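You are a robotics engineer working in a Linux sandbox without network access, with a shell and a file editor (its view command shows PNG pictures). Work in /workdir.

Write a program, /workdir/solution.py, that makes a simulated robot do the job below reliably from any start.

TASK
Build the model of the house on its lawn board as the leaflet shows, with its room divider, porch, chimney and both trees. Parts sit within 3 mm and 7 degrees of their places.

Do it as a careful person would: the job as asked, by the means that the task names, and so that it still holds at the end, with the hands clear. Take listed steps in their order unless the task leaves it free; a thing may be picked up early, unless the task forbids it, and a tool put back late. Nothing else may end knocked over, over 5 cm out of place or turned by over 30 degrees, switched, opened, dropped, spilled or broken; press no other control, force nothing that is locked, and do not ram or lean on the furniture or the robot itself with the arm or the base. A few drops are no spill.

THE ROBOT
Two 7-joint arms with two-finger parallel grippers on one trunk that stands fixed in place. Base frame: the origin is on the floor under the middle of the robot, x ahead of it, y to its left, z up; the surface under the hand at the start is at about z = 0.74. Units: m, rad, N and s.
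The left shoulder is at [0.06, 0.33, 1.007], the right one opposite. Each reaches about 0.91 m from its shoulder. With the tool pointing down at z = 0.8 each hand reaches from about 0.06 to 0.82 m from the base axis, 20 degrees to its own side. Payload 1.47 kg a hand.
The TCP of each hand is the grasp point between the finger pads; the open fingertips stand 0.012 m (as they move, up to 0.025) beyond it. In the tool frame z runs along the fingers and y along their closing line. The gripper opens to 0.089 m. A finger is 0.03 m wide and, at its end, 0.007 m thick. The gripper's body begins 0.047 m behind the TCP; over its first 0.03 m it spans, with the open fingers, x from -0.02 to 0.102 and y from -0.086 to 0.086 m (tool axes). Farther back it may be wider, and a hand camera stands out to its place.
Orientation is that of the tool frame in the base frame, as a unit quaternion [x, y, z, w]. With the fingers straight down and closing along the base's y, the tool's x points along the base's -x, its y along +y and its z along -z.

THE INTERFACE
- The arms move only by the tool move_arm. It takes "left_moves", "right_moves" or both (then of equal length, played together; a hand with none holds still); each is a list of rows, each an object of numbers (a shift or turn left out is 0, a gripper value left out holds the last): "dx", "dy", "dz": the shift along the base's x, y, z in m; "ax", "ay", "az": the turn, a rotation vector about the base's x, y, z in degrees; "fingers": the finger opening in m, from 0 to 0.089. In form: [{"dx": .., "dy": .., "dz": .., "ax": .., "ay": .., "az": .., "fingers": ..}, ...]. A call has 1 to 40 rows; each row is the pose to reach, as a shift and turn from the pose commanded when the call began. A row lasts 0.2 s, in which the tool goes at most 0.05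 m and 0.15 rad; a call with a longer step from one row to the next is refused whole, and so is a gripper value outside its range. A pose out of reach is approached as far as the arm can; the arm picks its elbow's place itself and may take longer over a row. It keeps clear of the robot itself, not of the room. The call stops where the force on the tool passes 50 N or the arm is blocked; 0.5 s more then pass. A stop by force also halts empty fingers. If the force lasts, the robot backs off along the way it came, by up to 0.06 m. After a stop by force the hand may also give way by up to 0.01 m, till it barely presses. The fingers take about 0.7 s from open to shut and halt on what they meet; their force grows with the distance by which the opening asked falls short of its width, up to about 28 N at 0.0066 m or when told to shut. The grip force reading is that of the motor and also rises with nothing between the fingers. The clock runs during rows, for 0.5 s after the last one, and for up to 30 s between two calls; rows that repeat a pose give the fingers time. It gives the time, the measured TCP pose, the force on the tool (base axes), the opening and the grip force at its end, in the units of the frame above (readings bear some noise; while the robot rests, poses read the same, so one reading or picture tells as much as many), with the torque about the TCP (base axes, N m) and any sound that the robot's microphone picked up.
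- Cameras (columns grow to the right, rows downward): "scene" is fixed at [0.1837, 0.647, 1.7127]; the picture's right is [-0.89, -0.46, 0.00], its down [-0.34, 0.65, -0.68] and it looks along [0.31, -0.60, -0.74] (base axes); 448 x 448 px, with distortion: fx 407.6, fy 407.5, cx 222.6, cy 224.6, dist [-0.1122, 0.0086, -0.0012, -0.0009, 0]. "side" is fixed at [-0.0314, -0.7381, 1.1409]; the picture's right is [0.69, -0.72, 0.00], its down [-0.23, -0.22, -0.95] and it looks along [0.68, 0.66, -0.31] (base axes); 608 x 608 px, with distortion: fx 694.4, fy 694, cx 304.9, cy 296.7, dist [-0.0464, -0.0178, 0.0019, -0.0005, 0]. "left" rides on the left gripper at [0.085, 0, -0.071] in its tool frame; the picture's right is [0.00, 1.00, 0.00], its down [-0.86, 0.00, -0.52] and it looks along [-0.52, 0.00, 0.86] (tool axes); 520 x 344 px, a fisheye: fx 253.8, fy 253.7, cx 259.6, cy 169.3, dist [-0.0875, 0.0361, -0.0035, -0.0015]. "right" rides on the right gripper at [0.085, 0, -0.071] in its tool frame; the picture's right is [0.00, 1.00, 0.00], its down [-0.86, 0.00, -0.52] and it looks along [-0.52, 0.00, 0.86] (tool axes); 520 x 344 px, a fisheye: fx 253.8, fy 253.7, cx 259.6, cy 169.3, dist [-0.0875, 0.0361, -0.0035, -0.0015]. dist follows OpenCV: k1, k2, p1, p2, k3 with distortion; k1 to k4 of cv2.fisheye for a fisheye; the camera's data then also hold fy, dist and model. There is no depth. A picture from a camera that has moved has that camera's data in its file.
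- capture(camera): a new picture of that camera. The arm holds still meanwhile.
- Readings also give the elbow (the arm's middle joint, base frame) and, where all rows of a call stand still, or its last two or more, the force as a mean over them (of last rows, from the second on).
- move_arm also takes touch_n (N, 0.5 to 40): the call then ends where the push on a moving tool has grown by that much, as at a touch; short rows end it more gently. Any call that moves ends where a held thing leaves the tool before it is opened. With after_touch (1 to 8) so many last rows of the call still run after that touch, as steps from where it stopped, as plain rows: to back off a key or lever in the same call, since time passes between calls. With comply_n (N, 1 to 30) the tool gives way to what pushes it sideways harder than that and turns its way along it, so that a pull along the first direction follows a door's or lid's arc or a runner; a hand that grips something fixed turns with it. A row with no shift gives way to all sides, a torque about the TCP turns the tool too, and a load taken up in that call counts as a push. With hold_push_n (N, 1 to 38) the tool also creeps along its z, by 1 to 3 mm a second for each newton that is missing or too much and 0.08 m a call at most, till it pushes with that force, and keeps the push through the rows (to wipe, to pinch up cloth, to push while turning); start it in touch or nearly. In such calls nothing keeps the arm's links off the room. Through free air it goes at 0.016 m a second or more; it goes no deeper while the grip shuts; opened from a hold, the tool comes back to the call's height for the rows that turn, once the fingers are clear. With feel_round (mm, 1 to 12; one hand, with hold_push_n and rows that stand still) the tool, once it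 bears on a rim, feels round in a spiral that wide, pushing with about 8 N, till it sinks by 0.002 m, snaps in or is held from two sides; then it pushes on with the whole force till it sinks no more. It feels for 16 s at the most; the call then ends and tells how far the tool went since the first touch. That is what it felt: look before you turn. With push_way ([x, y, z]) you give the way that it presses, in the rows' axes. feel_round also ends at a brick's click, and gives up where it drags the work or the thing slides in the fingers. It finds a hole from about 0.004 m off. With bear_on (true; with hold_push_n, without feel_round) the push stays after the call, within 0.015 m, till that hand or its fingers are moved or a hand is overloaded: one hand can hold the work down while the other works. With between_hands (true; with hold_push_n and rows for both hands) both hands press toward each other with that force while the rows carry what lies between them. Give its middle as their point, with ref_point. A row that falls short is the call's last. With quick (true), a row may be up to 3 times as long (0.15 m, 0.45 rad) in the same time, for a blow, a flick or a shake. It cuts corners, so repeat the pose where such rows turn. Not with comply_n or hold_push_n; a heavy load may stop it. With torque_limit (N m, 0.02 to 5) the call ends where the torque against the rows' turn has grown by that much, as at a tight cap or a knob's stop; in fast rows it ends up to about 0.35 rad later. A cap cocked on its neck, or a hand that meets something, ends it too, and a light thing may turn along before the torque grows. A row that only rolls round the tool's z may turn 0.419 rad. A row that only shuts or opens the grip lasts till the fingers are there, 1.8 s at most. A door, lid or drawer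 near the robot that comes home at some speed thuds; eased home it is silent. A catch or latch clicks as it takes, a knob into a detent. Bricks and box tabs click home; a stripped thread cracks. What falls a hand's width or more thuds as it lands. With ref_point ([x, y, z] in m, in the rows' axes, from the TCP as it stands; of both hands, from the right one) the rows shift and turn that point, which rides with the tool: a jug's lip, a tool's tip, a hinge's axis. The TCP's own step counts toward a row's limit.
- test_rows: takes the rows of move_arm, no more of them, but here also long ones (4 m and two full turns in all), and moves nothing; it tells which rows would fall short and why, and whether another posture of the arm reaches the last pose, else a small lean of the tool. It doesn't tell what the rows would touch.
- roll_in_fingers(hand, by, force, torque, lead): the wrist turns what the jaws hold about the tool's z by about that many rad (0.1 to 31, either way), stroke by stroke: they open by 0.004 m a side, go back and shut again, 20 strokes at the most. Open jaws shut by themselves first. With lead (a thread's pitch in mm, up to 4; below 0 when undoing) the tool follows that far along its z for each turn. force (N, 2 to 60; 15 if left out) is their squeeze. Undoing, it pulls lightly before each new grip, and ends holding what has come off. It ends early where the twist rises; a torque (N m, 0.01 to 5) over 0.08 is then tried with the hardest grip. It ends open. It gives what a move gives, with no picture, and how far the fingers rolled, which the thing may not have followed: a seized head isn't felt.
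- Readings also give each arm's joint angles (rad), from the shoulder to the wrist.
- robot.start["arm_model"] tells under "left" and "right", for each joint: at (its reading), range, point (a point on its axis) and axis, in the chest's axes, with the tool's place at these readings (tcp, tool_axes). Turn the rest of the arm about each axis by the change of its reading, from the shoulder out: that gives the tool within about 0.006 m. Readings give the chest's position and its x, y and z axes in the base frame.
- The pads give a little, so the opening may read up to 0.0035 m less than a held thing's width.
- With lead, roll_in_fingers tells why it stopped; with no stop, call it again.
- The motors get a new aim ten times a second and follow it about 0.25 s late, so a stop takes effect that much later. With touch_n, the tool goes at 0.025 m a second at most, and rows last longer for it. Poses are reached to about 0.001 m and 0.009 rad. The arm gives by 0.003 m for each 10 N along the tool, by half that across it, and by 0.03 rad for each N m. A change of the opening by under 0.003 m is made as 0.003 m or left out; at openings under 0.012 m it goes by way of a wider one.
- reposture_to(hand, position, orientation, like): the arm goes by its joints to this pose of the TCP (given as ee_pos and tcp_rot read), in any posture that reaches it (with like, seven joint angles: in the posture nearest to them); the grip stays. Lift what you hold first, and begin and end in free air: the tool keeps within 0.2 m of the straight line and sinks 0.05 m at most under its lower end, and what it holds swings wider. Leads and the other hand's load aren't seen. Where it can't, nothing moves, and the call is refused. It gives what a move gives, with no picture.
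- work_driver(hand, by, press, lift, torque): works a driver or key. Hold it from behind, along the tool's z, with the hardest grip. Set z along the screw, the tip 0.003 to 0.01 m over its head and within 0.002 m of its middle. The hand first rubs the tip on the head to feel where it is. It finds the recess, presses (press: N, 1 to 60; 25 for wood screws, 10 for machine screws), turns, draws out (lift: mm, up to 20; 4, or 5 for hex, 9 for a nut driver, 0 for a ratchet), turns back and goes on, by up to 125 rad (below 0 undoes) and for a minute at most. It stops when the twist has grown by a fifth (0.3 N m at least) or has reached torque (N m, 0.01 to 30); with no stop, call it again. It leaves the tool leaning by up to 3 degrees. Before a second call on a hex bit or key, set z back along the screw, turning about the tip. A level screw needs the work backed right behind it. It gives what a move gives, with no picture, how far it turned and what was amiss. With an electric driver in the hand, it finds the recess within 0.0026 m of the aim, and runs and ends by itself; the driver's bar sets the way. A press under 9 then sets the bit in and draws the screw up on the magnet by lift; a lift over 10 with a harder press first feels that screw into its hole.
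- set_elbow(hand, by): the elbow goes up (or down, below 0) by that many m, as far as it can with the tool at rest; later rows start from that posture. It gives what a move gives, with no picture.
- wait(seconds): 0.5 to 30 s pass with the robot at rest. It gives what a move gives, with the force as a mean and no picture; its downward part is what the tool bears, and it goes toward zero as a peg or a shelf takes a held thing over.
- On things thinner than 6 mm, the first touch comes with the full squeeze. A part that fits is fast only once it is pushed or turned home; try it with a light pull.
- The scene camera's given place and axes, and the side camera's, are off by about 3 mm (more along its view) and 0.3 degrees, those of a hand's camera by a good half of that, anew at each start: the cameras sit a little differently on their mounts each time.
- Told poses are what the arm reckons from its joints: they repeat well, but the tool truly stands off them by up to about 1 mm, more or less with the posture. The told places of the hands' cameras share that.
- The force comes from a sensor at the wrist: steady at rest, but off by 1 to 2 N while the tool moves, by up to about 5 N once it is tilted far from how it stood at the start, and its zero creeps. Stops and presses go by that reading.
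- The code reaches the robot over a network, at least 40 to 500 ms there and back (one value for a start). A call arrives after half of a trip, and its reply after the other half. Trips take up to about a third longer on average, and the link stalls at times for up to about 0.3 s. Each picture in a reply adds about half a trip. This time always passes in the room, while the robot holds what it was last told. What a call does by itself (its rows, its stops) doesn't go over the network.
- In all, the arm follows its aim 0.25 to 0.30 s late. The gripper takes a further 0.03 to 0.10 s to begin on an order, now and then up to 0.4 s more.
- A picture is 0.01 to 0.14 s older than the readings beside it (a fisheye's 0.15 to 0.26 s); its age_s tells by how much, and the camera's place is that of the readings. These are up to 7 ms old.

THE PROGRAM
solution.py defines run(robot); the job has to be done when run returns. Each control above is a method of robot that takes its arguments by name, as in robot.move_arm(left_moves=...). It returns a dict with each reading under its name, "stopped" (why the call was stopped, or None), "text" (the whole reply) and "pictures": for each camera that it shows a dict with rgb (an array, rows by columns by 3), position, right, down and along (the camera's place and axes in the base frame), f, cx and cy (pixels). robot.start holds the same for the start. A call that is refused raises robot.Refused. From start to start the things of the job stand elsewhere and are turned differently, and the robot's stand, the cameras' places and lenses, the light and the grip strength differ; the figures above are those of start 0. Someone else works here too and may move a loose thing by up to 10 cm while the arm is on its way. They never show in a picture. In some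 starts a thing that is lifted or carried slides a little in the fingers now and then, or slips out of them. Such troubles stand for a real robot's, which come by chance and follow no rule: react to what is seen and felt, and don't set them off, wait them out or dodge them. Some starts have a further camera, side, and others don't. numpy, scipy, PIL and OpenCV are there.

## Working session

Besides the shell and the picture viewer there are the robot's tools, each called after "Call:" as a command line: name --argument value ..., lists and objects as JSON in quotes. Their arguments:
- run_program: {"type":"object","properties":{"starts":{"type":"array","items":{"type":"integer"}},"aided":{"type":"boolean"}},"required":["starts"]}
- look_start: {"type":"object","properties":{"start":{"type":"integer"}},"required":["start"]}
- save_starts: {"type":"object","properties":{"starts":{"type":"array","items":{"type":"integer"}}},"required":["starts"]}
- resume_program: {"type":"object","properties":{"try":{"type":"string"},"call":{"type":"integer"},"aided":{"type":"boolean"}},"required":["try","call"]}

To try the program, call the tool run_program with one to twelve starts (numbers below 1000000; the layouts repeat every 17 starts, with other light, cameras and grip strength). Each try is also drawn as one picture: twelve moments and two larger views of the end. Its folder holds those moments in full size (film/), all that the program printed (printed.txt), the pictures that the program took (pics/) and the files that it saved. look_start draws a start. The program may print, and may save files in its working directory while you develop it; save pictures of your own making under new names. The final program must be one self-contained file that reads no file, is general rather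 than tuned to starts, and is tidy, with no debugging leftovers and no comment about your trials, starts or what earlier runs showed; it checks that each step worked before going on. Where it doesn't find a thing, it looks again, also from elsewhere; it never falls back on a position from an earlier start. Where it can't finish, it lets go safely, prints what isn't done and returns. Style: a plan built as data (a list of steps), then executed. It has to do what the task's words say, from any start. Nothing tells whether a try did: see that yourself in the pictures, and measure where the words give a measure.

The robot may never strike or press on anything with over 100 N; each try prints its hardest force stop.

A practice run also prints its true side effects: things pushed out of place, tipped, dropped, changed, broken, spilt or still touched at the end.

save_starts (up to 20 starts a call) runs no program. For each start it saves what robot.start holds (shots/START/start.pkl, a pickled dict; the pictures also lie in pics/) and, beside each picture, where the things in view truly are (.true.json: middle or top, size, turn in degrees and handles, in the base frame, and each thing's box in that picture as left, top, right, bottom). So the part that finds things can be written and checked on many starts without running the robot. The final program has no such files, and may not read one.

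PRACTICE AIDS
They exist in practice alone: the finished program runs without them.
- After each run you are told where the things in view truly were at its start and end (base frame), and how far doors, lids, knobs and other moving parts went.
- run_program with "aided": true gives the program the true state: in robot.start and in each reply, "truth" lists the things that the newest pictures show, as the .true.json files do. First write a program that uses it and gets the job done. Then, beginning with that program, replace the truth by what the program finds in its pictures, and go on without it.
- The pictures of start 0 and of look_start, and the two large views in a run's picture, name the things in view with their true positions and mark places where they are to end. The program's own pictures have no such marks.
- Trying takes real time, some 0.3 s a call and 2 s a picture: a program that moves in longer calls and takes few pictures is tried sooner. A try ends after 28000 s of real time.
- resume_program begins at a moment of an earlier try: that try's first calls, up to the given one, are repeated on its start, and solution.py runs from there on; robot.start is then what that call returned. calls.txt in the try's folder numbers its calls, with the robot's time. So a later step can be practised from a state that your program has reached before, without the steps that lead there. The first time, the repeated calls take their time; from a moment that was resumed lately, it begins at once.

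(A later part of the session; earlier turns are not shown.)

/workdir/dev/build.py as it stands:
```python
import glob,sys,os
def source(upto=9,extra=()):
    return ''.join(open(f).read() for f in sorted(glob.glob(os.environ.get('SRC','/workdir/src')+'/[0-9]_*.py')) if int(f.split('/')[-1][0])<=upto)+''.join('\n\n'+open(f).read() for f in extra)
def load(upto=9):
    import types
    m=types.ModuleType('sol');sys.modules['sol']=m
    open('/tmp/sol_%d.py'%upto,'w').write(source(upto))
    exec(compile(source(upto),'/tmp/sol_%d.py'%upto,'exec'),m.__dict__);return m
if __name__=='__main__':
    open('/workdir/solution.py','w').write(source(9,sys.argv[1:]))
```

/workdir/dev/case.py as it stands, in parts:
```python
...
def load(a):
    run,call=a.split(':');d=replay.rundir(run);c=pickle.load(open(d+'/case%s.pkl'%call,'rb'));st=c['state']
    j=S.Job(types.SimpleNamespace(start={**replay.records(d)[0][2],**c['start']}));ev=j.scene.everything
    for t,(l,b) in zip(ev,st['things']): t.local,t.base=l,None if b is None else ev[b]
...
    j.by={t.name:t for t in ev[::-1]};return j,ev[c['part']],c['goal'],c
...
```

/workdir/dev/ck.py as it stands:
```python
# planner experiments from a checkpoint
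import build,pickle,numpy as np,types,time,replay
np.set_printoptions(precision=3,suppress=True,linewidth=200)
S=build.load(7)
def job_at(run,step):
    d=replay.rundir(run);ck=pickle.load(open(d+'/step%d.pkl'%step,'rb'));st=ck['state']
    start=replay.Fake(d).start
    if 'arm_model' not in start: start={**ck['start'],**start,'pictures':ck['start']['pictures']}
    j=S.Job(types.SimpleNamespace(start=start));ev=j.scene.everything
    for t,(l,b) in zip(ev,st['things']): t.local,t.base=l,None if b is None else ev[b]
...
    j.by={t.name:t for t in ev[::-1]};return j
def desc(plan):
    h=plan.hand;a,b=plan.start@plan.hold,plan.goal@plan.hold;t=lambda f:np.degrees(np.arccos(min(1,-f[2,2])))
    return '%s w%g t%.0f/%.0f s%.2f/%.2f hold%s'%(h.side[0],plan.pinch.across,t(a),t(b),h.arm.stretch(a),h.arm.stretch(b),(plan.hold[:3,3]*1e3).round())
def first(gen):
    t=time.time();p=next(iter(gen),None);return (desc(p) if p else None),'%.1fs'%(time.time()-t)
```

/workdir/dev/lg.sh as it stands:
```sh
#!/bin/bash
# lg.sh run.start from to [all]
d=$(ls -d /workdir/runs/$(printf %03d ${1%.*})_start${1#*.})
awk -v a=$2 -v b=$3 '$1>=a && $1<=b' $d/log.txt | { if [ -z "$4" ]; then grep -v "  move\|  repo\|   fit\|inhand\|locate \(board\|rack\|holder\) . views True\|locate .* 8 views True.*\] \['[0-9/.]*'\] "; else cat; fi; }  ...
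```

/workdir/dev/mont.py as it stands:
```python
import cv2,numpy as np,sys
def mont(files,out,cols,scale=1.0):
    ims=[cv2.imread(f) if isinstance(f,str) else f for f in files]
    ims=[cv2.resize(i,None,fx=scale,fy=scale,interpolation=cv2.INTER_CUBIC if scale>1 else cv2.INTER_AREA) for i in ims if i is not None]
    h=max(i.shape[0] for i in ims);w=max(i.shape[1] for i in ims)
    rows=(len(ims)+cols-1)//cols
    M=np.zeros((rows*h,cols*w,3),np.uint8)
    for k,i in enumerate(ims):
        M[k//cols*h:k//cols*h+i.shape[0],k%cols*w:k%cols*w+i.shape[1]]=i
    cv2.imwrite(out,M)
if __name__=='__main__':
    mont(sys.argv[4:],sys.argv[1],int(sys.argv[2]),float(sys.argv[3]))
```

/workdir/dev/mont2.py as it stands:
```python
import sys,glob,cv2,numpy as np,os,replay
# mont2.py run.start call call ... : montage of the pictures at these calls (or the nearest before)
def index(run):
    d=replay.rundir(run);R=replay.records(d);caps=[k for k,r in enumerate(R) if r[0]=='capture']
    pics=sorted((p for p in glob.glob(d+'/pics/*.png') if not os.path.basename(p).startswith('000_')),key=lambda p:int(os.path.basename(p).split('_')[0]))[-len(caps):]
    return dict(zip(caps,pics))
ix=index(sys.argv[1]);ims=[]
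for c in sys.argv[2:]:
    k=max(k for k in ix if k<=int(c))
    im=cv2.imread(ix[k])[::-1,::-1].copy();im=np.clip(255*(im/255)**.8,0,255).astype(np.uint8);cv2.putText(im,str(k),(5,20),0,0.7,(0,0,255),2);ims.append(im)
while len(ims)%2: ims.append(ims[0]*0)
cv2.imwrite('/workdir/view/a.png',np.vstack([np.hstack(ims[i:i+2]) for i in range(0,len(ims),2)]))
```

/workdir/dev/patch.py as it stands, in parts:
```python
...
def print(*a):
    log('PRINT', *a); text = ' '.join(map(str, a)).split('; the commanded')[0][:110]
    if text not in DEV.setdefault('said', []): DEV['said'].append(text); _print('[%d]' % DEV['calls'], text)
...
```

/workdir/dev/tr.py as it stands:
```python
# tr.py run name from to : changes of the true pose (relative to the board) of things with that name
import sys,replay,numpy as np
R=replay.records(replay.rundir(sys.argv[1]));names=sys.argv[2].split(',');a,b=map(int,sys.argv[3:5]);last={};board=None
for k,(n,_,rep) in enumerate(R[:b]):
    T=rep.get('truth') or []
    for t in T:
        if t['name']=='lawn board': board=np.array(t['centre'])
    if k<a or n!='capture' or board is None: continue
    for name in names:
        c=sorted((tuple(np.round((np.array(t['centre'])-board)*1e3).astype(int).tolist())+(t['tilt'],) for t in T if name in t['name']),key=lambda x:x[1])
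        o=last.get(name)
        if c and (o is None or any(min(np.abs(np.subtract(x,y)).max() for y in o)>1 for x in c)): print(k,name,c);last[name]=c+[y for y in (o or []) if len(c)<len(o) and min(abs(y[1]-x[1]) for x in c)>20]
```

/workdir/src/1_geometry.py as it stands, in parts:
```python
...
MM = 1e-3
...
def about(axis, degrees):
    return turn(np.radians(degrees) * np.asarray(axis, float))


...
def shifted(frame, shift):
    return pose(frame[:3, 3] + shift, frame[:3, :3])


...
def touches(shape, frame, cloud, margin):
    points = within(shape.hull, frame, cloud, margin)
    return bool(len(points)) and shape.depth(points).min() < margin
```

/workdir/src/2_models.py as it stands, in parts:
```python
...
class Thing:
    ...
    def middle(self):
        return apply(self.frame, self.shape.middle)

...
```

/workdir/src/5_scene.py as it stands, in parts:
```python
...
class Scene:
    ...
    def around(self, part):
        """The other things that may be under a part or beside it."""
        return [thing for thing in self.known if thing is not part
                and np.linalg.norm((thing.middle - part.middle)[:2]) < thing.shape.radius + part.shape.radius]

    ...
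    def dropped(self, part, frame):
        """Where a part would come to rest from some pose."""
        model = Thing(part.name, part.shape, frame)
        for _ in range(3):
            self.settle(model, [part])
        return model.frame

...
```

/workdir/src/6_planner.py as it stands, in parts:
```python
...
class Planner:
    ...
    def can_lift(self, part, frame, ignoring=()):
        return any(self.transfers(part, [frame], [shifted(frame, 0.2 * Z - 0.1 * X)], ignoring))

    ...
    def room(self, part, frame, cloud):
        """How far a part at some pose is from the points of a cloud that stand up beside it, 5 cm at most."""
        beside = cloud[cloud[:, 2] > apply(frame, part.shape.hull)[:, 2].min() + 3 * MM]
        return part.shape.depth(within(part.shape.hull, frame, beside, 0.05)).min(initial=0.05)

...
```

View /workdir/view/a.png

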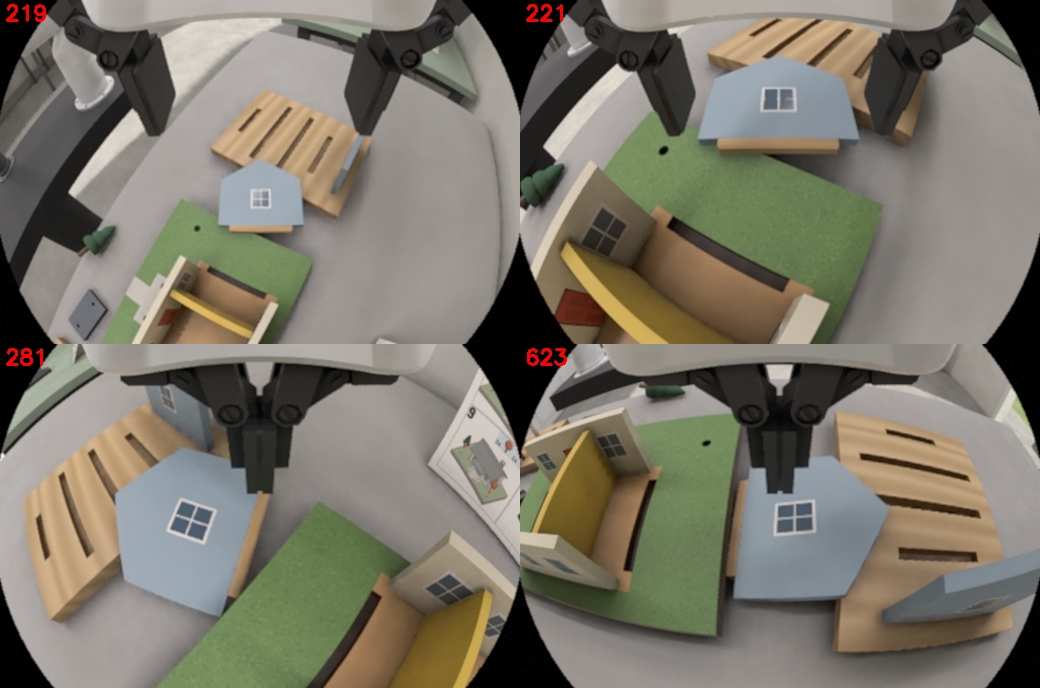

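```bash
cd /workdir/dev; export OMP_NUM_THREADS=1 OPENBLAS_NUM_THREADS=1; W=140 ./lg.sh 21.127 276 700 all | grep -A8 SLIDE | grep "move l\|rub\|SLIDE" | grep -v "0\.0 $" | cut -c1-120; cat case.py; ls ../runs/021_start127/case*
```

```text
 276 482 SLIDE gable
 282 502 move l by [0.5 -0.7 -45.9] err [-0.5 0.1 -0.7 -0. 0. 0.1] F [-0.2, 0.0, 1.0] w0.0 5
 283 504 move l by [-22.4 28.2 0. ] err [1. -1.1 2. 0. -0.4 -0.1] F [0.3, -1.7, 3.5] w0.0 4
 314 563 SLIDE gable
 320 581 move l by [0.1 1.1 -45.6] err [0.8 -0.2 -0.6 0.1 -0.1 0.1] F [-0.3, 0.3, 0.8] w0.0 5
 321 583 move l by [-0.1 26. 0.1] err [-0. -0.7 1.8 -0.1 -0.1 -0.1] F [0.0, -2.0, 3.1] w0.0 4
 352 640 SLIDE gable
 358 660 move l by [0.7 -0. -45.2] err [0.8 -0. 0.2 0.1 0.1 0.1] F [-0.5, 0.1, 1.0] w0.0 5
 359 662 move l by [16.2 -20.3 -0. ] err [-0.5 -0.1 -0.2 -0.1 -0. 0. ] F [-0.5, 0.0, 1.0] w0.0 4
 390 716 SLIDE gable
 396 733 move l by [0.7 -1.6 -44.4] err [-0.7 -0.9 -0.3 -0.1 0. -0.1] F [-0.7, 0.2, 1.4] w0.0 5
 397 735 move l by [-26. -0.1 0.1] err [0.7 0.1 0.6 0. 0. 0. ] F [-0.7, 0.2, 1.1] w0.0 4
 428 791 SLIDE gable
 434 809 move l by [-0.2 -1.6 -45. ] err [0.5 -0.7 0.2 0.1 0.1 -0.2] F [-0.7, 0.2, 1.3] w0.0 5
 435 811 move l by [20.3 16.2 -0.1] err [-0.3 -0. 0.5 0. 0. 0. ] F [-0.9, -0.1, 1.8] w0.0 4
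 466 868 SLIDE gable
 472 885 move l by [-0.4 -1.1 -44.7] err [-0.8 -0.6 0.1 -0.1 -0.1 -0.1] F [-0.8, -0.1, 1.3] w0.0 5
 473 887 move l by [26. 0.1 -0.1] err [0.3 0.4 -0. 0. 0. 0. ] F [-1.0, -0.2, 0.9] w0.0 4
 504 944 SLIDE gable
 510 961 move l by [0. -0.1 -45. ] err [0.3 -0.2 0.1 -0. 0.2 -0.2] F [-0.9, -0.3, 1.3] w0.0 5
 511 963 move l by [-25.8 2.9 0.1] err [-0.6 -0.8 0.1 0. 0. 0. ] F [-1.0, -0.3, 1.3] w0.0 4
 542 1019 SLIDE gable
 548 1038 move l by [0. 0. -45.5] err [-0.5 -0.5 -0.4 -0.2 0.2 0.1] F [-0.7, -0.1, 1.8] w0.0 5
 549 1040 move l by [-16.2 20.3 0. ] err [0.9 -0.1 0.7 -0.1 -0.1 0. ] F [0.0, -0.8, 3.2] w0.0 4
 580 1097 SLIDE gable
 586 1115 move l by [0.5 -0.9 -45.4] err [-0.1 -0.2 -0.2 -0.1 -0. -0.2] F [-0.9, -0.2, 1.6] w0.0 5
 587 1117 move l by [18.3 18.5 -0. ] err [-4.4 -5.5 0.5 0. 0. 0. ] F [-0.7, -0.2, 1.6] w0.0 4
 618 1174 SLIDE gable
 624 1190 move l by [-0.3 -1. -45.5] err [-0.6 -0. -0.1 0.3 0.1 -0.1] F [-1.0, -0.1, 1.5] w0.0 5
 625 1192 move l by [-0.1 26. 0.1] err [0.4 -4.7 0.6 -0.1 -0.2 -0.2] F [-1.3, -0.4, 1.7] w0.0 4
# cases of loose parts saved by choose()
import build,pickle,glob,sys,types,time,numpy as np,cv2,replay,os
from ck import S,desc,first
from mont import mont
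def load(a):
    run,call=a.split(':');d=replay.rundir(run);c=pickle.load(open(d+'/case%s.pkl'%call,'rb'));st=c['state']
    j=S.Job(types.SimpleNamespace(start={**replay.records(d)[0][2],**c['start']}));ev=j.scene.everything
    for t,(l,b) in zip(ev,st['things']): t.local,t.base=l,None if b is None else ev[b]
    j.scene.table,j.scene.area,j.pulls=st['table'],st['area'],st['pulls'];j.seats={ev[i]:S.Seat(**s) for i,s in st['built']}
    j.by={t.name:t for t in ev[::-1]};return j,ev[c['part']],c['goal'],c
def picture(a,part,size=300):
    run,call=a.split(':');d=replay.rundir(run);R=replay.records(d);caps=[k for k,r in enumerate(R) if r[0]=='capture']
    pics=sorted((p for p in glob.glob(d+'/pics/*.png') if not os.path.basename(p).startswith('000_')),key=lambda p:int(os.path.basename(p).split('_')[0]))[-len(caps):]
    best=None
    for k,p in [(k,p) for k,p in zip(caps,pics) if k<=int(call)][-4:]:
        pic=dict(R[k][2]['pictures'][R[k][1]['camera']]);pic['rgb']=cv2.imread(p)[...,::-1];v=S.View(pic,np.eye(4));px=v.project(part.middle)
        sc=np.linalg.norm(part.middle-v.origin)*(1+np.linalg.norm(px-v.centre)/150)
        if best is None or sc<best[0]: best=sc,v,px
    _,v,px=best;r=int(max(45,(part.shape.radius+.05)*254/np.linalg.norm(part.middle-v.origin)))
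    im=cv2.getRectSubPix(np.clip(255*(v.image[...,::-1]/255)**.7,0,255).astype(np.uint8),(2*r,2*r),tuple(map(float,px)));s=size/(2*r);im=cv2.resize(im,(size,size),interpolation=cv2.INTER_CUBIC)
    for q in v.project(S.apply(part.frame,part.shape.hull[::max(1,len(part.shape.hull)//16)])): cv2.circle(im,tuple(((q-px+r)*s).astype(int)),2,(0,255,255),-1)
    im=im[::-1,::-1].copy();cv2.putText(im,a+' '+part.name,(3,14),0,.5,(0,0,255),1);return im
def listing(runs):
    return ['%d.%s:%d'%(int(d.split('/')[-1][:3]),d.split('start')[1],k) for r in runs for d in sorted(glob.glob('/workdir/runs/%s'%r)) for k in sorted(int(f.split('case')[-1][:-4]) for f in glob.glob(d+'/case*.pkl'))]
if __name__=='__main__':
    ims=[]
    for a in sys.argv[1:]:
        j,part,goal,c=load(a);ims.append(picture(a,part));t=min(c['truth'],key=lambda t:np.linalg.norm(t['centre']-part.middle),default=None)
        print(a,part.name,(part.middle*1e3).round(),'tilt %.0f'%S.slant(part.frame[:3,2],S.Z),'true',t and ((part.middle-t['centre'])*1e3).round(),t and t['tilt'])
    mont(ims,'/workdir/view/a.png',5)
../runs/021_start127/case215.pkl
../runs/021_start127/case276.pkl
../runs/021_start127/case314.pkl
../runs/021_start127/case352.pkl
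../runs/021_start127/case390.pkl
../runs/021_start127/case428.pkl
../runs/021_start127/case466.pkl
../runs/021_start127/case504.pkl
../runs/021_start127/case542.pkl
../runs/021_start127/case580.pkl
../runs/021_start127/case618.pkl
```

```bash
cd /workdir; cat src/4_arms.py
```

```text
# ---------------------------------------------------------------------------- the arms

DOWN = np.diag([-1.0, 1.0, -1.0])
WIDE_OPEN = 0.089
HAND_LENGTH, WRIST_OFFSET, ARM_LENGTH = 0.247, 0.076, 0.649
RESTING = np.array([0.3, 0.5])      # where an idle hand waits: ahead, and out to its side


class Arm:
    """The joints of one arm, and the poses that it can reach."""

    def __init__(self, start, side):
        model = start["arm_model"][side]
        chest = pose(start["chest position"], np.transpose(start["chest axes"]))
        self.zero = np.array(model["at"])
        self.limits = np.transpose(model["range"]) + [[0.2], [-0.2]]
        self.limits[0, [3, 5]] = 0.55, 0.3      # the elbow and the wrist stay a little bent
        self.points = apply(chest, np.array(model["point"]))
        self.axes = unit(np.array(model["axis"]) @ chest[:3, :3].T)
        self.tool = chest @ pose(model["tcp"], np.transpose(model["tool_axes"]))
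        self.shoulder, self.outward = self.points[0], np.sign(self.points[0, 1])

    def stretch(self, tools):
        """How far the arm must be stretched for these poses of the tool; at 1 it is straight, or meets the idle one."""
        along = tools[..., :3, 2]
        wrist = tools[..., :3, 3] - HAND_LENGTH * along
        height = np.sum((self.shoulder - wrist) * along, axis=-1)
        aside = np.linalg.norm(self.shoulder - wrist - height[..., None] * along, axis=-1)
        room = np.linalg.norm([wrist[..., :2], tools[..., :2, 3]] - RESTING * [1, -self.outward], axis=-1).min(axis=0)
        return np.maximum(np.hypot(height, aside - WRIST_OFFSET) / ARM_LENGTH, 1 + 5 * (0.31 - room))

    def roll(self, tools):
        """Roughly the angle of the last joint: zero when the camera is on the far side of the hand."""
        outward = tools[..., :3, 3] - HAND_LENGTH * tools[..., :3, 2] - self.shoulder
        sideways = np.cross(Z, outward)
        return np.arctan2(np.sum(tools[..., :3, 0] * sideways, axis=-1), -np.sum(tools[..., :3, 1] * sideways, axis=-1))

    def forward(self, joints):
        frame, points, axes = np.eye(4), [], []
        for point, axis, rotation in zip(self.points, self.axes, turn(self.axes * (joints - self.zero)[:, None])):
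            points.append(apply(frame, point))
            axes.append(frame[:3, :3] @ axis)
            frame = frame @ pose(point - rotation @ point, rotation)
        return frame @ self.tool, np.array(points), np.array(axes)

    def follow(self, path, joints):
        """The joint angles at the end of a path, with the elbow kept as it is; None if it is out of reach."""
        for goal in path:
            for _ in range(25):
                tool, points, axes = self.forward(joints)
                error = np.r_[goal[:3, 3] - tool[:3, 3], 0.3 * turn_vector(goal[:3, :3] @ tool[:3, :3].T)]
                if np.linalg.norm(error) < MM:
                    break
                slopes = np.vstack([np.cross(axes, tool[:3, 3] - points).T, 0.3 * axes.T]) * (np.arange(7) != 2)
                step = slopes.T @ np.linalg.solve(slopes @ slopes.T + 1e-4 * np.eye(6), error)
                joints = np.clip(joints + step * min(1, 0.4 / np.abs(step).max()), *self.limits)
            else:
                return None
        return joints

    def posture(self, goal):
        """Joint angles with the elbow up that reach a pose, or None."""
        outward = goal[:3, 3] - HAND_LENGTH * goal[:3, 2] - self.shoulder
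        heading, mirror = np.arctan2(outward[1], outward[0]), self.axes[0, 2]
        return self.follow([goal], np.array([heading * mirror, 0.4, 0, 1.5, 0, 1.2, -self.roll(goal) * mirror]))


class Hand:
    """Moves one gripper and knows where it is."""

    def __init__(self, robot, side):
        self.robot, self.side, self.arm = robot, side, Arm(robot.start, side)
        self.outward, self.tool = self.arm.outward, Thing("tool", None)
        self.read(robot.start)
        self.mount = inverse(self.frame) @ View(robot.start["pictures"][side], np.eye(4)).frame
        self.correction, self.grey, self.pinch = np.eye(4), np.full(3, 140.0), None

    @property
    def frame(self):
        return self.tool.frame

    def read(self, reply):
        rotation = Rotation.from_quat(reply[f"{self.side}_tcp_rot"]).as_matrix()
        self.tool.frame = pose(reply[f"{self.side}_ee_pos"], rotation)
        self.width, self.joints = reply[f"{self.side}_grip_width"], np.array(reply[f"{self.side}_joint angles"])

    def rows(self, path, **extra):
        rows, twist = [], np.zeros(3)
        for frame in path:
            shift = frame[:3, 3] - self.frame[:3, 3]
            short = np.degrees(turn_vector(frame[:3, :3] @ self.frame[:3, :3].T))
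            twist = min(short, short - 360 * unit(short), key=lambda way: np.linalg.norm(way - twist))
            rows.append(dict(zip(("dx", "dy", "dz", "ax", "ay", "az"), np.r_[shift, twist].tolist()), **extra))
        return {f"{self.side}_moves": rows}

    def order(self, control, **arguments):
        try:
            reply = getattr(self.robot, control)(**arguments)
        except self.robot.Refused as refusal:
            raise Trouble(f"the {self.side} arm refused: {refusal}")
        if control != "test_rows":
            self.read(reply)
        return reply

    def can_follow(self, path):
        return "short" not in self.order("test_rows", **self.rows(path))["text"]

    def move(self, *corners, step=0.035, touch=None, **extra):
        """Goes through these poses in straight lines; tells whether it got there without a touch."""
        path = trace([self.frame, *corners], step) + [corners[-1]]
        for part in np.array_split(path, (len(path) + 19) // 20):
            reply = self.order("move_arm", **self.rows(part, **extra), **({"touch_n": touch} if touch else {}))
            if reply["stopped"] and touch and "as much as was asked" in reply["stopped"]:
                return False
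            if reply["stopped"]:
                raise Trouble(reply["stopped"].split(";")[0])
            if "out of reach" in reply["text"]:
                back = 0.015 * unit((self.arm.shoulder - self.frame[:3, 3]) * [1, 1, 0]) + 0.01 * Z
                self.order("move_arm", **self.rows([shifted(self.frame, back)] * 2), touch_n=5)
                raise Trouble(f"the {self.side} hand can't reach that far")
        if not touch and gap(self.frame, corners[-1])[0] > 0.003:       # the arm had given way to a push before
            self.order("move_arm", **self.rows(trace([self.frame, corners[-1]], 0.01)))
        return True

    def shift(self, way, **options):
        return self.move(shifted(self.frame, way), **options)

    def approach(self, goal):
        """Goes gently to a pose that is close to the table or the work."""
        if not self.move(goal, step=0.005, touch=5):
            if gap(self.frame, goal)[0] > 0.004:
                raise Trouble("the fingers met something")
            self.shift(1.5 * MM * Z)

    def hover(self, height):
        """Feels for the surface that should be this far under the fingertips, and goes to that height over it."""
        start = self.frame
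        missed = self.shift(-(height + 0.003) * Z, step=1.5 * MM, touch=3)
        self.move(start if missed else shifted(self.frame, height * Z))

    def rub(self, way, force):
        """Moves along a way while pressing down, and lifts off."""
        path = trace([self.frame, shifted(self.frame, way)], 0.005)
        self.order("move_arm", **self.rows([self.frame] * 3 + path + path[-1:]), hold_push_n=force, push_way=[0, 0, -1])
        with suppress(Trouble):     # to the robot, what both fingertips have pressed on counts as held
            self.shift(0.015 * Z, step=0.005)

    def grip(self, opening):
        self.order("move_arm", **self.rows([self.frame] * 2, fingers=float(opening)))

    def reposture(self, goal, joints):
        self.order("reposture_to", hand=self.side, position=goal[:3, 3].tolist(), like=joints.tolist(),
                   orientation=Rotation.from_matrix(goal[:3, :3]).as_quat().tolist())

    def outline(self):
        """The fingers and the rest of the gripper as things."""
        opening = round(self.width, 3)
        return [Thing("fingers", finger_shape(opening), self.frame), Thing("body", gripper_shade(opening), self.frame)]

    def look(self):
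        view = View(self.robot.capture(camera=self.side)["pictures"][self.side], self.correction)
        self.tool.frame = view.frame @ inverse(self.mount @ self.correction)
        view.grey = self.grey
        return view

    def calibrate(self, views):
        """Finds how the camera really sits, from where the open fingers appear in its pictures."""
        errors = []
        for view in views:
            told = view.frame
            fingers = Thing("fingers", finger_shape(round(self.width, 4)), told @ inverse(self.mount))
            others, view.grippers = view.grippers, []
            fit([Freedom([view], 3, 0.15, pivot=view.origin), Freedom([fingers], 0.01, 0.01)], [view], [],
                reaches=(10, 6, 4, 2, 2))
            error, view.frame, view.grippers = inverse(told) @ view.frame, told, others
            errors.append(np.r_[error[:3, 3], turn_vector(error[:3, :3])])
        error = np.median(errors, axis=0)
        self.correction, self.grey = pose(error[:3], turn(error[3:])), np.median([view.grey for view in views], axis=0)
        for view in views:
            view.frame = view.frame @ self.correction
```

```bash
cd /workdir/dev; export OMP_NUM_THREADS=1 OPENBLAS_NUM_THREADS=1; cat > x.py <<'EOF'
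import sys,numpy as np,time
from case import load,S
from sol import *
for a in sys.argv[1:]:
    job,part,goal,c=load(a);P=job.planner;sc=job.scene
    print(a,part.middle.round(3),sc.area.round(3).tolist(),[(t.name,t.middle.round(3).tolist()) for t in sc.loose])
    cloud=sc.cloud(without=[part])
    low, high = np.sort([*sc.area, part.middle[:2]], axis=0)[::2]
    stands = [thing for thing in sc.around(part) if thing.name in sc.stands]
    for stand in stands:
      for degrees in range(0,360,45):
        way=stand.frame[:3, :3] @ about(Z, degrees) @ X;out=[]
        for length in np.arange(1,17)/100:
            end = part.middle + length * way
            if np.any((end[:2] < low - MM) | (end[:2] > high + MM)): out.append('edge');break
            if touches(part.shape, shifted(part.frame, length * way + 3 * MM * Z), cloud, -2.5 * MM): out.append('touch@%.2f'%length);break
            if length in (0.02, 0.03, 0.05, 0.08, 0.12, 0.16):
                frame = sc.dropped(part, shifted(part.frame, (length - 0.005) * way))
                out.append('%.2f:%.0f%s'%(length,P.room(part,frame,cloud)*1e3,'L' if P.can_lift(part,frame) else ''))
        print(stand.name,way.round(2),*out)
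EOF
python3 x.py 21.127:276 21.127:466
```

```text
21.127:276 [0.608 0.267 0.761] [[0.364, -0.472], [0.709, 0.597]] [('board', [0.579, 0.05, 0.753]), ('rack', [0.59, 0.363, 0.75]), ('holder', [0.453, -0.207, 0.75]), ('gable', [0.608, 0.267, 0.761]), ('roof', [0.622, -0.229, 0.772]), ('canopy', [0.429, -0.049, 0.745]), ('maple', [0.482, -0.205, 0.783]), ('fir', [0.385, 0.068, 0.755])]
board [ 0. -1.  0.] touch@0.01
board [ 0.71 -0.71  0.  ] touch@0.01
board [ 1.  0. -0.] touch@0.02
board [ 0.71  0.71 -0.  ] touch@0.02
board [-0.  1. -0.] 0.02:-0 touch@0.03
board [-0.71  0.71 -0.  ] 0.02:-0 0.03:-0 touch@0.04
board [-1. -0.  0.] 0.02:-0 0.03:-0 0.05:-0 0.08:-0 0.12:-0 0.16:-0
board [-0.71 -0.71  0.  ] touch@0.01
rack [-0.11 -0.99  0.  ] touch@0.01
rack [ 0.62 -0.78 -0.  ] touch@0.01
rack [ 0.99 -0.11 -0.  ] touch@0.02
rack [ 0.78  0.62 -0.  ] touch@0.02
rack [ 0.11  0.99 -0.  ] 0.02:-0 touch@0.03
rack [-0.62  0.78  0.  ] 0.02:-0 0.03:17 touch@0.04
rack [-0.99  0.11  0.  ] 0.02:-0 0.03:-0 0.05:-0 0.08:-0 0.12:-0 0.16:-0
rack [-0.78 -0.62  0.  ] touch@0.02
21.127:466 [0.599 0.26  0.758] [[0.364, -0.472], [0.709, 0.597]] [('board', [0.579, 0.052, 0.751]), ('rack', [0.59, 0.363, 0.749]), ('holder', [0.454, -0.208, 0.749]), ('gable', [0.599, 0.26, 0.758]), ('roof', [0.622, -0.23, 0.772]), ('canopy', [0.429, -0.05, 0.745]), ('maple', [0.482, -0.207, 0.782]), ('fir', [0.385, 0.068, 0.755])]
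board [ 0. -1. -0.] touch@0.01
board [ 0.71 -0.7  -0.  ] touch@0.01
board [ 1.  0. -0.] 0.02:-1 0.03:-0 0.05:-0 touch@0.06
board [0.7  0.71 0.  ] 0.02:-0 touch@0.03
board [-0.  1.  0.] 0.02:-0 touch@0.03
board [-0.71  0.7   0.  ] 0.02:-0 0.03:-0 touch@0.04
board [-1. -0.  0.] 0.02:-1 0.03:-0 0.05:-0 0.08:-1 0.12:-0 0.16:-0
board [-0.7  -0.71 -0.  ] touch@0.01
rack [-0.11 -0.99  0.  ] touch@0.01
rack [ 0.62 -0.78 -0.  ] touch@0.01
rack [ 0.99 -0.11 -0.  ] touch@0.02
rack [ 0.78  0.62 -0.  ] 0.02:-0 touch@0.03
rack [ 0.11  0.99 -0.  ] 0.02:-0 touch@0.03
rack [-0.62  0.78  0.  ] 0.02:-0 0.03:-0 touch@0.04
rack [-0.99  0.11  0.  ] 0.02:-0 0.03:-0 0.05:-0 0.08:-0 0.12:-0 0.16:-0
rack [-0.78 -0.62  0.  ] touch@0.01
```

```bash
cd /workdir/dev; export OMP_NUM_THREADS=1 OPENBLAS_NUM_THREADS=1; W=170 ./lg.sh 21.134 0 26; W=170 ./lg.sh 21.134 130 155 all | grep -v "  fit"; python3 tr.py 21.134 fir 0 200; python3 mont2.py 21.134 141 143 157 159
```

```text
 0 0 STEP 0 survey real 0 cpu 1
 10 18 calib left [-1.2 1.5 -0.4 -0. -0. -0. ] [148.8 143.3 145.6]
 20 41 calib right [0.1 1.3 -4.5 0. -0. -0. ] [142.8 138.3 138.3]
 20 41 locate roof 8 views True [762.2 -300.1 772.9] tilt 0 true[-0.8 -0.1 1.9] t0 NEW [291/0.86, 290/0.86, 291/0.86, 297/0.86, 291/0.86, 295/0.86, 182/0.76, ] 40.8s
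 20 41 locate canopy 8 views True [568.8 -69.3 746.2] tilt 0 true[-0.2 -0.3 1.2] t0 NEW [151/0.82, 151/0.82, 151/0.82, 151/0.82, 150/0.81, 15/0.60, 151/0.82, 151/0.82, 15
 20 41 locate maple 8 views True [534.3 -77.3 773.4] tilt 0 true[-0.7 -0.3 1.4] t0 NEW [143/0.94, 90/0.81, 99/0.83, 72/0.76, 79/0.78, 156/0.96, 89/0.83, 10/0.64, 11/0.68,
 20 41 locate fir 8 views True [569.2 43.4 755.7] tilt 101 true[-0.8 -0.6 0.7] t101 NEW [266/0.95, 266/0.95, 266/0.95, 273/0.94, 256/0.92, ] 24.0s
 20 41 STEP 1 draw_near rack [515.6 -549.2 830.2 544.2] real 251 cpu 43
 20 41 STEP 2 build divider real 251 cpu 43
 20 41 TAKE divider left tilt 20/20 stretch 0.66/0.89 hold [-32.6 0. 70.8] to [753.8 34.7 753.5]
 131 281 locate board 2 views True [729.7 -0.3 751.6] tilt 0 true[-0.3 -0.3 1.6] t0 [0.2 0.5 0.4 -0.2 -0.1 0. ] [477/0.83] 1.0s
 131 281 fit [130, 131] doorway wall [-0. 0. 0. 0. 0. -0.] [345 367] c0.82 true[-0.6 -0.6 0.8] t0 | cam [-2.2 -2.1 0.1 0.2 0.2 -0.1] | board [-0.1 -0.1 -0.2 0.2 0. -0. ] 
 131 281 inhand doorway wall true [-0.4 0.5 0.3] est [-1.3 -0.2 -0.3] [0.2 0.1 0.2] tilt 0 0
 131 281 sight doorway wall on board [0.2 -26.4 -8. ] lean [-0.1 0.2] yaw 0.1 true[-0.6 -0.6 0.8] t0
 132 287 grip l 0.019 w18.4 F [0.2, -0.1, 0.6]
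 133 289 move l by [-0.1 15.5 42.3] err [0.1 -0.1 -0.5 0. 0. 0. ] F [0.6, -0.4, 0.5] w18.4 
 135 289 locate board 2 views True [729.6 0. 751.2] tilt 0 true[-0.4 0. 1.2] t0 [-0.1 0.4 -0.2 -0.1 -0.1 0.1] [782/0.87] 0.9s
 135 289 fit [134, 135] doorway wall [-0. 0. -0. 0. 0. 0.1] [374 386] c0.79 true[-0.4 -0.1 0.6] t0 | cam [-2. -1.7 0.2 0.1 0.3 -0.1] | board [-0.1 -0.2 -0.4 0.1 0. -0.1] 
 135 289 confirm doorway wall size 5629 see 0.03 share 0.97 [-0.4 -0.2 -0.3 -0. 0.4 0.1] true[-0.6 -0.3 0.4] t0
 135 289 STEP 5 draw_near board real 520 cpu 77
 135 289 TAKE fir left tilt 1/1 stretch 0.78/0.75 hold [-13. -0. 28.7] to [575.6 470.8 764.7]
 136 294 move r by [0. 0. 25.4] err [-0.8 0.7 0.5 0. 0.1 0.1] F [-0.3, -0.1, 0.2] w88.8 
 137 297 repo r [300. -500. 1021.5] err [0.8 0.3 -0.2 0.1 0.3 -0.2] like [-0.9 -0.5 0. 2.3 0.4 1.5 0.9] got [-0.9 -0.5 0. 2.3 0.4 1.5 0.9]
 138 299 move l by [-22.5 10.8 128.7] err [0.1 -1.1 0.4 -0.1 -0.1 0. ] F [0.6, -0.1, 0.6] w18.4 
 139 301 repo l [571.4 53. 1001.5] err [-0.2 0.1 -0.3 -0.1 0.1 0.1] like [0.5 0.4 0. 1.5 -0. 1.3 1.9] got [0.5 0.4 0. 1.5 -0. 1.3 1.9]
 140 301 locate fir 1 views True [569.3 44.5 756.3] tilt 101 true[-0.7 0.5 1.3] t101 [0.4 1.1 0.6 0. -0. -0.4] [47/0.92] 0.4s
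 141 305 move l by [0.3 -0.1 -185. ] err [-0.1 0.1 -0.2 0. -0.3 0.1] F [0.7, -0.2, 0.9] w47.3 
 142 305 locate fir 1 views True [569.5 43.4 756.1] tilt 101 true[-0.5 -0.6 1.1] t101 [0.2 -1.1 -0.3 -0. 0. 0. ] [117/0.98] 0.3s
 144 308 move l by [0.2 -0.2 -9.4] err [0.2 -0.2 0.7 -0.4 -0.2 0. ] F [0.9, -0.3, 0.8] w47.5 
 145 311 move l by [0. 0.9 -35.7] err [-0.2 -0.4 -0.2 0.1 -0.1 0. ] F [0.4, -0.1, 0.4] w47.3 5
 146 313 grip l 0 w33.1 F [0.5, -0.1, 0.6]
 147 315 move l by [0. 0. 15.] err [0.1 0.1 -0.7 0. 0. 0. ] F [0.3, -0.2, 0.5] w33.1 
 148 318 move l by [12.7 172.7 25.6] err [-0.4 1. 0.5 -0.1 0.1 -0. ] F [0.3, -0.1, 0.5] w33.1 
 149 320 text move_arm heard: thud, thud, thud
 150 322 move l by [0. 0. 30.] err [0. 0. 0.1 0. 0. 0. ] F [0.3, -0.1, 0.6] w39.1 
 151 323 grip l 0 w0.0 F [0.3, 0.0, 0.6]
 151 323 PRINT pull on the board: FORCED DROP
 152 325 grip l 0.012 w12.0 F [0.4, 0.0, 0.6]
 153 327 move l by [0.3 -0.6 30. ] err [-0.3 -0.4 1. 0. 0. 0. ] F [0.5, 0.0, 0.7] w12.0 
 154 329 move l by [0. 0. 126.] err [-0.3 0. -0.7 0. 0. 0. ] F [0.4, 0.2, 0.5] w12.0 
 155 336 repo l [420. 380. 1021.5] err [0. 0. -0.3 -0.3 0.1 0.1] like [-0.1 -0.4 0. 2.3 0. 1.3 -2.8] got [-0.1 -0.4 -0. 2.3 -0. 1.3 -2.7]
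4 fir [(-160, 44, 5, 101)]
157 fir [(-526, 494, -735, 101)]
```

View /workdir/view/a.png

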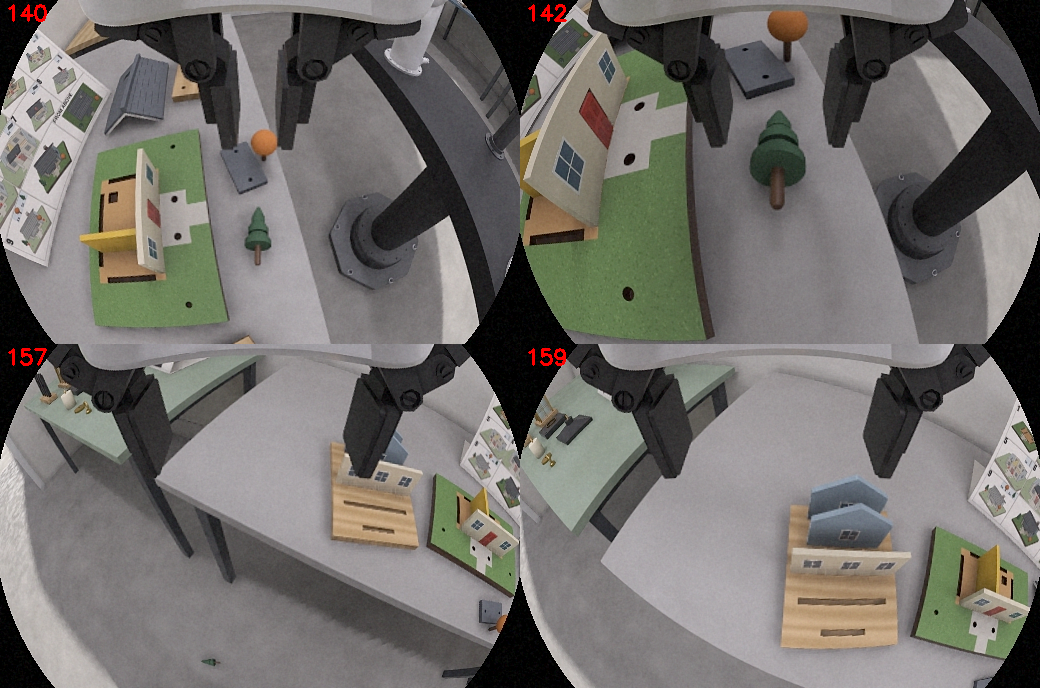

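```bash
cd /workdir/dev; W=210 ./lg.sh 21.131 358 420 | grep -v "confirm\|sight"; W=210 ./lg.sh 21.132 318 326;  W=210 ./lg.sh 21.133 430 437; W=210 ./lg.sh 21.135 400 408; W=210 ./lg.sh 21.136 430 438
```

```text
 361 638 TAKE column right tilt 10/10 stretch 0.51/0.68 hold [-2.3 0.6 57.4] to [578. -126.5 753.9]
 364 648 locate column 1 views True [466.2 -391.1 789.7] tilt 0 true[1.2 0.9 -1.3] t0 [0.8 1.7 -0.1 -0.2 0.1 -100.9] [6/0.77, 3/0.95, 10/0.85, 4/1.00, 12/0.88, 8/1.00, 11/0.88, 13/0.89, 4/0.96, 4/0.97, 4/0.97] 
 364 648 PRINT column: it has moved
 371 661 TAKE column right tilt 20/20 stretch 0.43/0.64 hold [2.3 -4. 56.8] to [577.9 -127. 753.5]
 374 674 locate column 1 views True [464.7 -392.4 789.7] tilt 0 true[-0.3 -0.4 -1.3] t0 [-1.5 -1.3 0. 0. -0. -0.1] [16/0.95] 0.1s
 376 677 locate column 1 views True [466.3 -393.2 789.8] tilt 0 true[1.3 -1.2 -1.2] t0 [1.6 -0.8 0.1 0. 0. -0.4] [35/0.90] 0.2s
 380 682 grip r 0 w10.0 F [0.0, 0.5, -0.3]
 396 711 text move_arm stopped in row 13 (right hand): the force on the tool changed by as much as was asked; the commanded pose now lies on the rows line, as far along as the tool got
 399 716 grip r 0.020999999999999998 w20.8 F [0.6, 0.0, -0.1]
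 402 718 STEP 12 inspect real 1093 cpu 169
 411 736 STEP 13 build canopy real 1128 cpu 176
 411 736 TAKE canopy left tilt 0/0 stretch 0.87/0.93 hold [-0. 0. 18.2] to [577.5 -99. 809.6]
 415 752 locate canopy 1 views True [479.2 -150.1 747.8] tilt 8 true[0.2 -0.1 2.8] t0 [-1.6 0.3 3.7 -13. -0.5 -179.1] [44/0.77, 57/0.82, 44/0.77, 18/0.70, 57/0.82, 44/0.77, 102/1.00, 57/0.82, 27/0.91] 3.3s
 415 752 PRINT canopy: it has moved
 322 507 confirm divider size 1148 see 0.01 share 0.81 [0.1 -0.1 -0.1 -0. -0. -0.1] true[-0.5 0.4 2.6] t0
 322 507 confirm doorway wall size 2310 see 0.00 share 0.94 [-0. 0.1 0. 0. 0.1 0.1] true[-0.3 -0.1 1.7] t0
 322 507 confirm window wall size 828 see 0.02 share 0.93 [0. -0. -0. 0. -0. 0.] true[-0.4 -0.4 1.4] t0
 322 507 confirm gable size 6276 see 0.05 share 0.84 [-0.1 0.1 0.1 -0.1 -0. -0. ] true[-0.6 -0.3 1.2] t0
 322 507 confirm gable size 5345 see 0.01 share 0.90 [-0. 0. 0. -0. 0.1 0.1] true[-0.1 -0.6 1.4] t0
 322 507 confirm column size 402 see 0.00 share 0.60 [0. 0. 0. -0. -0. -0.] true[-0.2 -0.5 1.8] t0
 322 507 confirm column size 432 see 0.00 share 0.75 [-0. 0. 0. -0. -0.1 0. ] true[-0.3 -0.5 1.6] t0
 322 507 STEP 13 build canopy real 857 cpu 147
 322 507 TAKE canopy right tilt 0/0 stretch 0.67/0.76 hold [0. -0. 18.2] to [575.9 -100.7 809.7]
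 325 518 locate canopy 1 views True [455.5 -13.6 744.5] tilt 0 true[-4.5 3.4 -0.5] t0 [-6.7 4.7 0.5 -0. -0. 0.1] [98/0.99] 0.1s
 325 518 PRINT canopy: it has moved
 431 680 confirm divider size 1118 see 0.01 share 0.81 [-0. 0.1 0.1 0. -0. 0. ] true[-1.3 1.2 1.1] t0
 431 680 confirm doorway wall size 2241 see 0.00 share 0.91 [0. 0. -0. 0.1 0.1 -0.1] true[-2.2 0.1 0.1] t0
 431 680 confirm window wall size 944 see 0.03 share 0.91 [-0. -0. -0. 0.1 -0.2 -0.1] true[-1.6 -0. -0.6] t0
 431 680 confirm gable size 6329 see 0.05 share 0.84 [0. 0. 0. -0.1 0.1 -0.1] true[-1.7 0.5 -0.5] t0
 431 680 confirm gable size 5353 see 0.02 share 0.85 [-0. 0. 0. -0. 0.1 0. ] true[-1.5 -0.6 -0.6] t0
 431 680 confirm column size 400 see 0.00 share 0.66 [-0. 0. 0. 0. -0. -0.] true[-1. -0.2 -0.2] t0
 431 680 confirm column size 431 see 0.01 share 0.69 [-0. 0. 0. -0. -0.1 -0. ] true[-1.4 -0.2 -0.3] t0
 431 680 STEP 13 build canopy real 1050 cpu 160
 431 680 TAKE canopy right tilt 0/0 stretch 0.70/0.91 hold [0. 0. 18.2] to [605. 51.7 807.7]
 434 692 locate canopy 1 views True [572.8 -464.8 745.6] tilt 0 true[-0.2 1.2 0.6] t0 [0. 1.7 0.4 -0.1 0. 0.2] [56/0.82] 0.2s
 436 695 locate canopy 1 views True [575.4 -507.3 745.4] tilt 0 true[-4.6 20.7 0.4] t0 [2.7 -42.5 -0.2 -0.1 -0.2 -0.1] [93/0.83, 38/0.68, 93/0.83, 15/0.58, 89/0.83, 11/0.51, 85/0.82, ] 5.8s
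 436 695 locate fir 1 views True [552.2 -352.5 755.3] tilt 101 true[-2.8 0.5 0.3] t101 [-2.7 -2.3 0.3 -0. 0. -1.6] [19/0.75, 19/0.75, ] 11.8s
 436 695 locate canopy 1 views True [575.4 -507.3 745.4] tilt 0 true[-4.6 20.7 0.4] t0 [-0. -0. -0. 0. 0. 0.] [91/0.83] 0.3s
 436 695 PRINT canopy: it has moved
 404 694 confirm divider size 1288 see 0.01 share 0.77 [-0. 0. 0. 0.1 0. -0. ] true[-1.6 0.5 5. ] t0
 404 694 confirm doorway wall size 2358 see 0.01 share 0.89 [-0.1 0.1 0. 0.1 -0. -0.1] true[-1. -0.2 4.1] t0
 404 694 confirm window wall size 1029 see 0.01 share 0.96 [0. 0. 0. -0. -0. 0.] true[-0.7 -0.7 3.7] t0
 404 694 confirm gable size 6246 see 0.05 share 0.85 [-0. 0. 0. -0. -0. -0.1] true[-0.7 -1.1 3.4] t0
 404 694 confirm gable size 5412 see 0.02 share 0.90 [-0. 0.1 0.1 -0.1 0.1 -0.1] true[-0.4 -0.9 3.2] t0
 404 694 confirm column size 397 see 0.00 share 0.89 [0. -0. -0. -0. -0. -0.] true[-0.4 -1.4 3.5] t0
 404 694 TAKE column right tilt 0/0 stretch 0.46/0.43 hold [-22.2 -0. 34. ] to [415.9 -454. 746.5]
 407 710 locate column 1 views True [415.3 -226. 763.2] tilt 90 true[-2.7 1. -0.8] t90 [-9. -56. -0. -0. -0. 176.] [7/0.66, 6/0.64, 26/0.91, 6/0.73, 0/0.54, 0/0.58, 8/0.65, 6/0.64, 0/0.51, 10/0.72, 1/0.51, 3/0.
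 407 710 locate column 1 views True [415.3 -226. 763.2] tilt 90 true[-2.7 1. -0.8] t90 [-0. 0. -0. 0. -0. 0.] [26/0.91, 3/0.53, ] 0.5s
 407 710 PRINT column: it has moved
 433 773 confirm divider size 1277 see 0.01 share 0.90 [0. -0. -0. 0. 0. -0.] true[0.5 -1. 2.9] t0
 433 773 confirm doorway wall size 2365 see 0.00 share 0.93 [0. -0. -0. -0. 0. 0.] true[0.9 -0. 2.4] t0
 433 773 confirm window wall size 1027 see 0.02 share 0.96 [-0. 0. -0. 0. -0. -0.] true[0.6 -1. 2.7] t0
 433 773 confirm gable size 6224 see 0.06 share 0.88 [-0. 0.1 0.1 -0.1 0. -0.1] true[0.6 -0.7 2.8] t0
 433 773 confirm gable size 5436 see 0.01 share 0.92 [-0. 0. 0. -0.1 0. 0. ] true[0.7 -0.8 2.6] t0
 433 773 TAKE column left tilt 1/0 stretch 0.81/0.81 hold [0. 0. 57.7] to [576.9 26.8 754.7]
 437 785 locate fir 1 views True [437.4 -136. 755. ] tilt 101 true[-3.6 -1. 0. ] t101 [-4.2 -0.6 -0.2 -0. 0. 0.1] [35/0.92] 0.2s
 437 785 locate column 1 views True [577.3 27.4 794.7] tilt 0 true[1.3 -0.6 10.7] t0 [0.8 -0.4 11.2 -0.3 0.2 -136.7] [6/0.86] 1.1s
 437 785 PRINT column: it has moved
```

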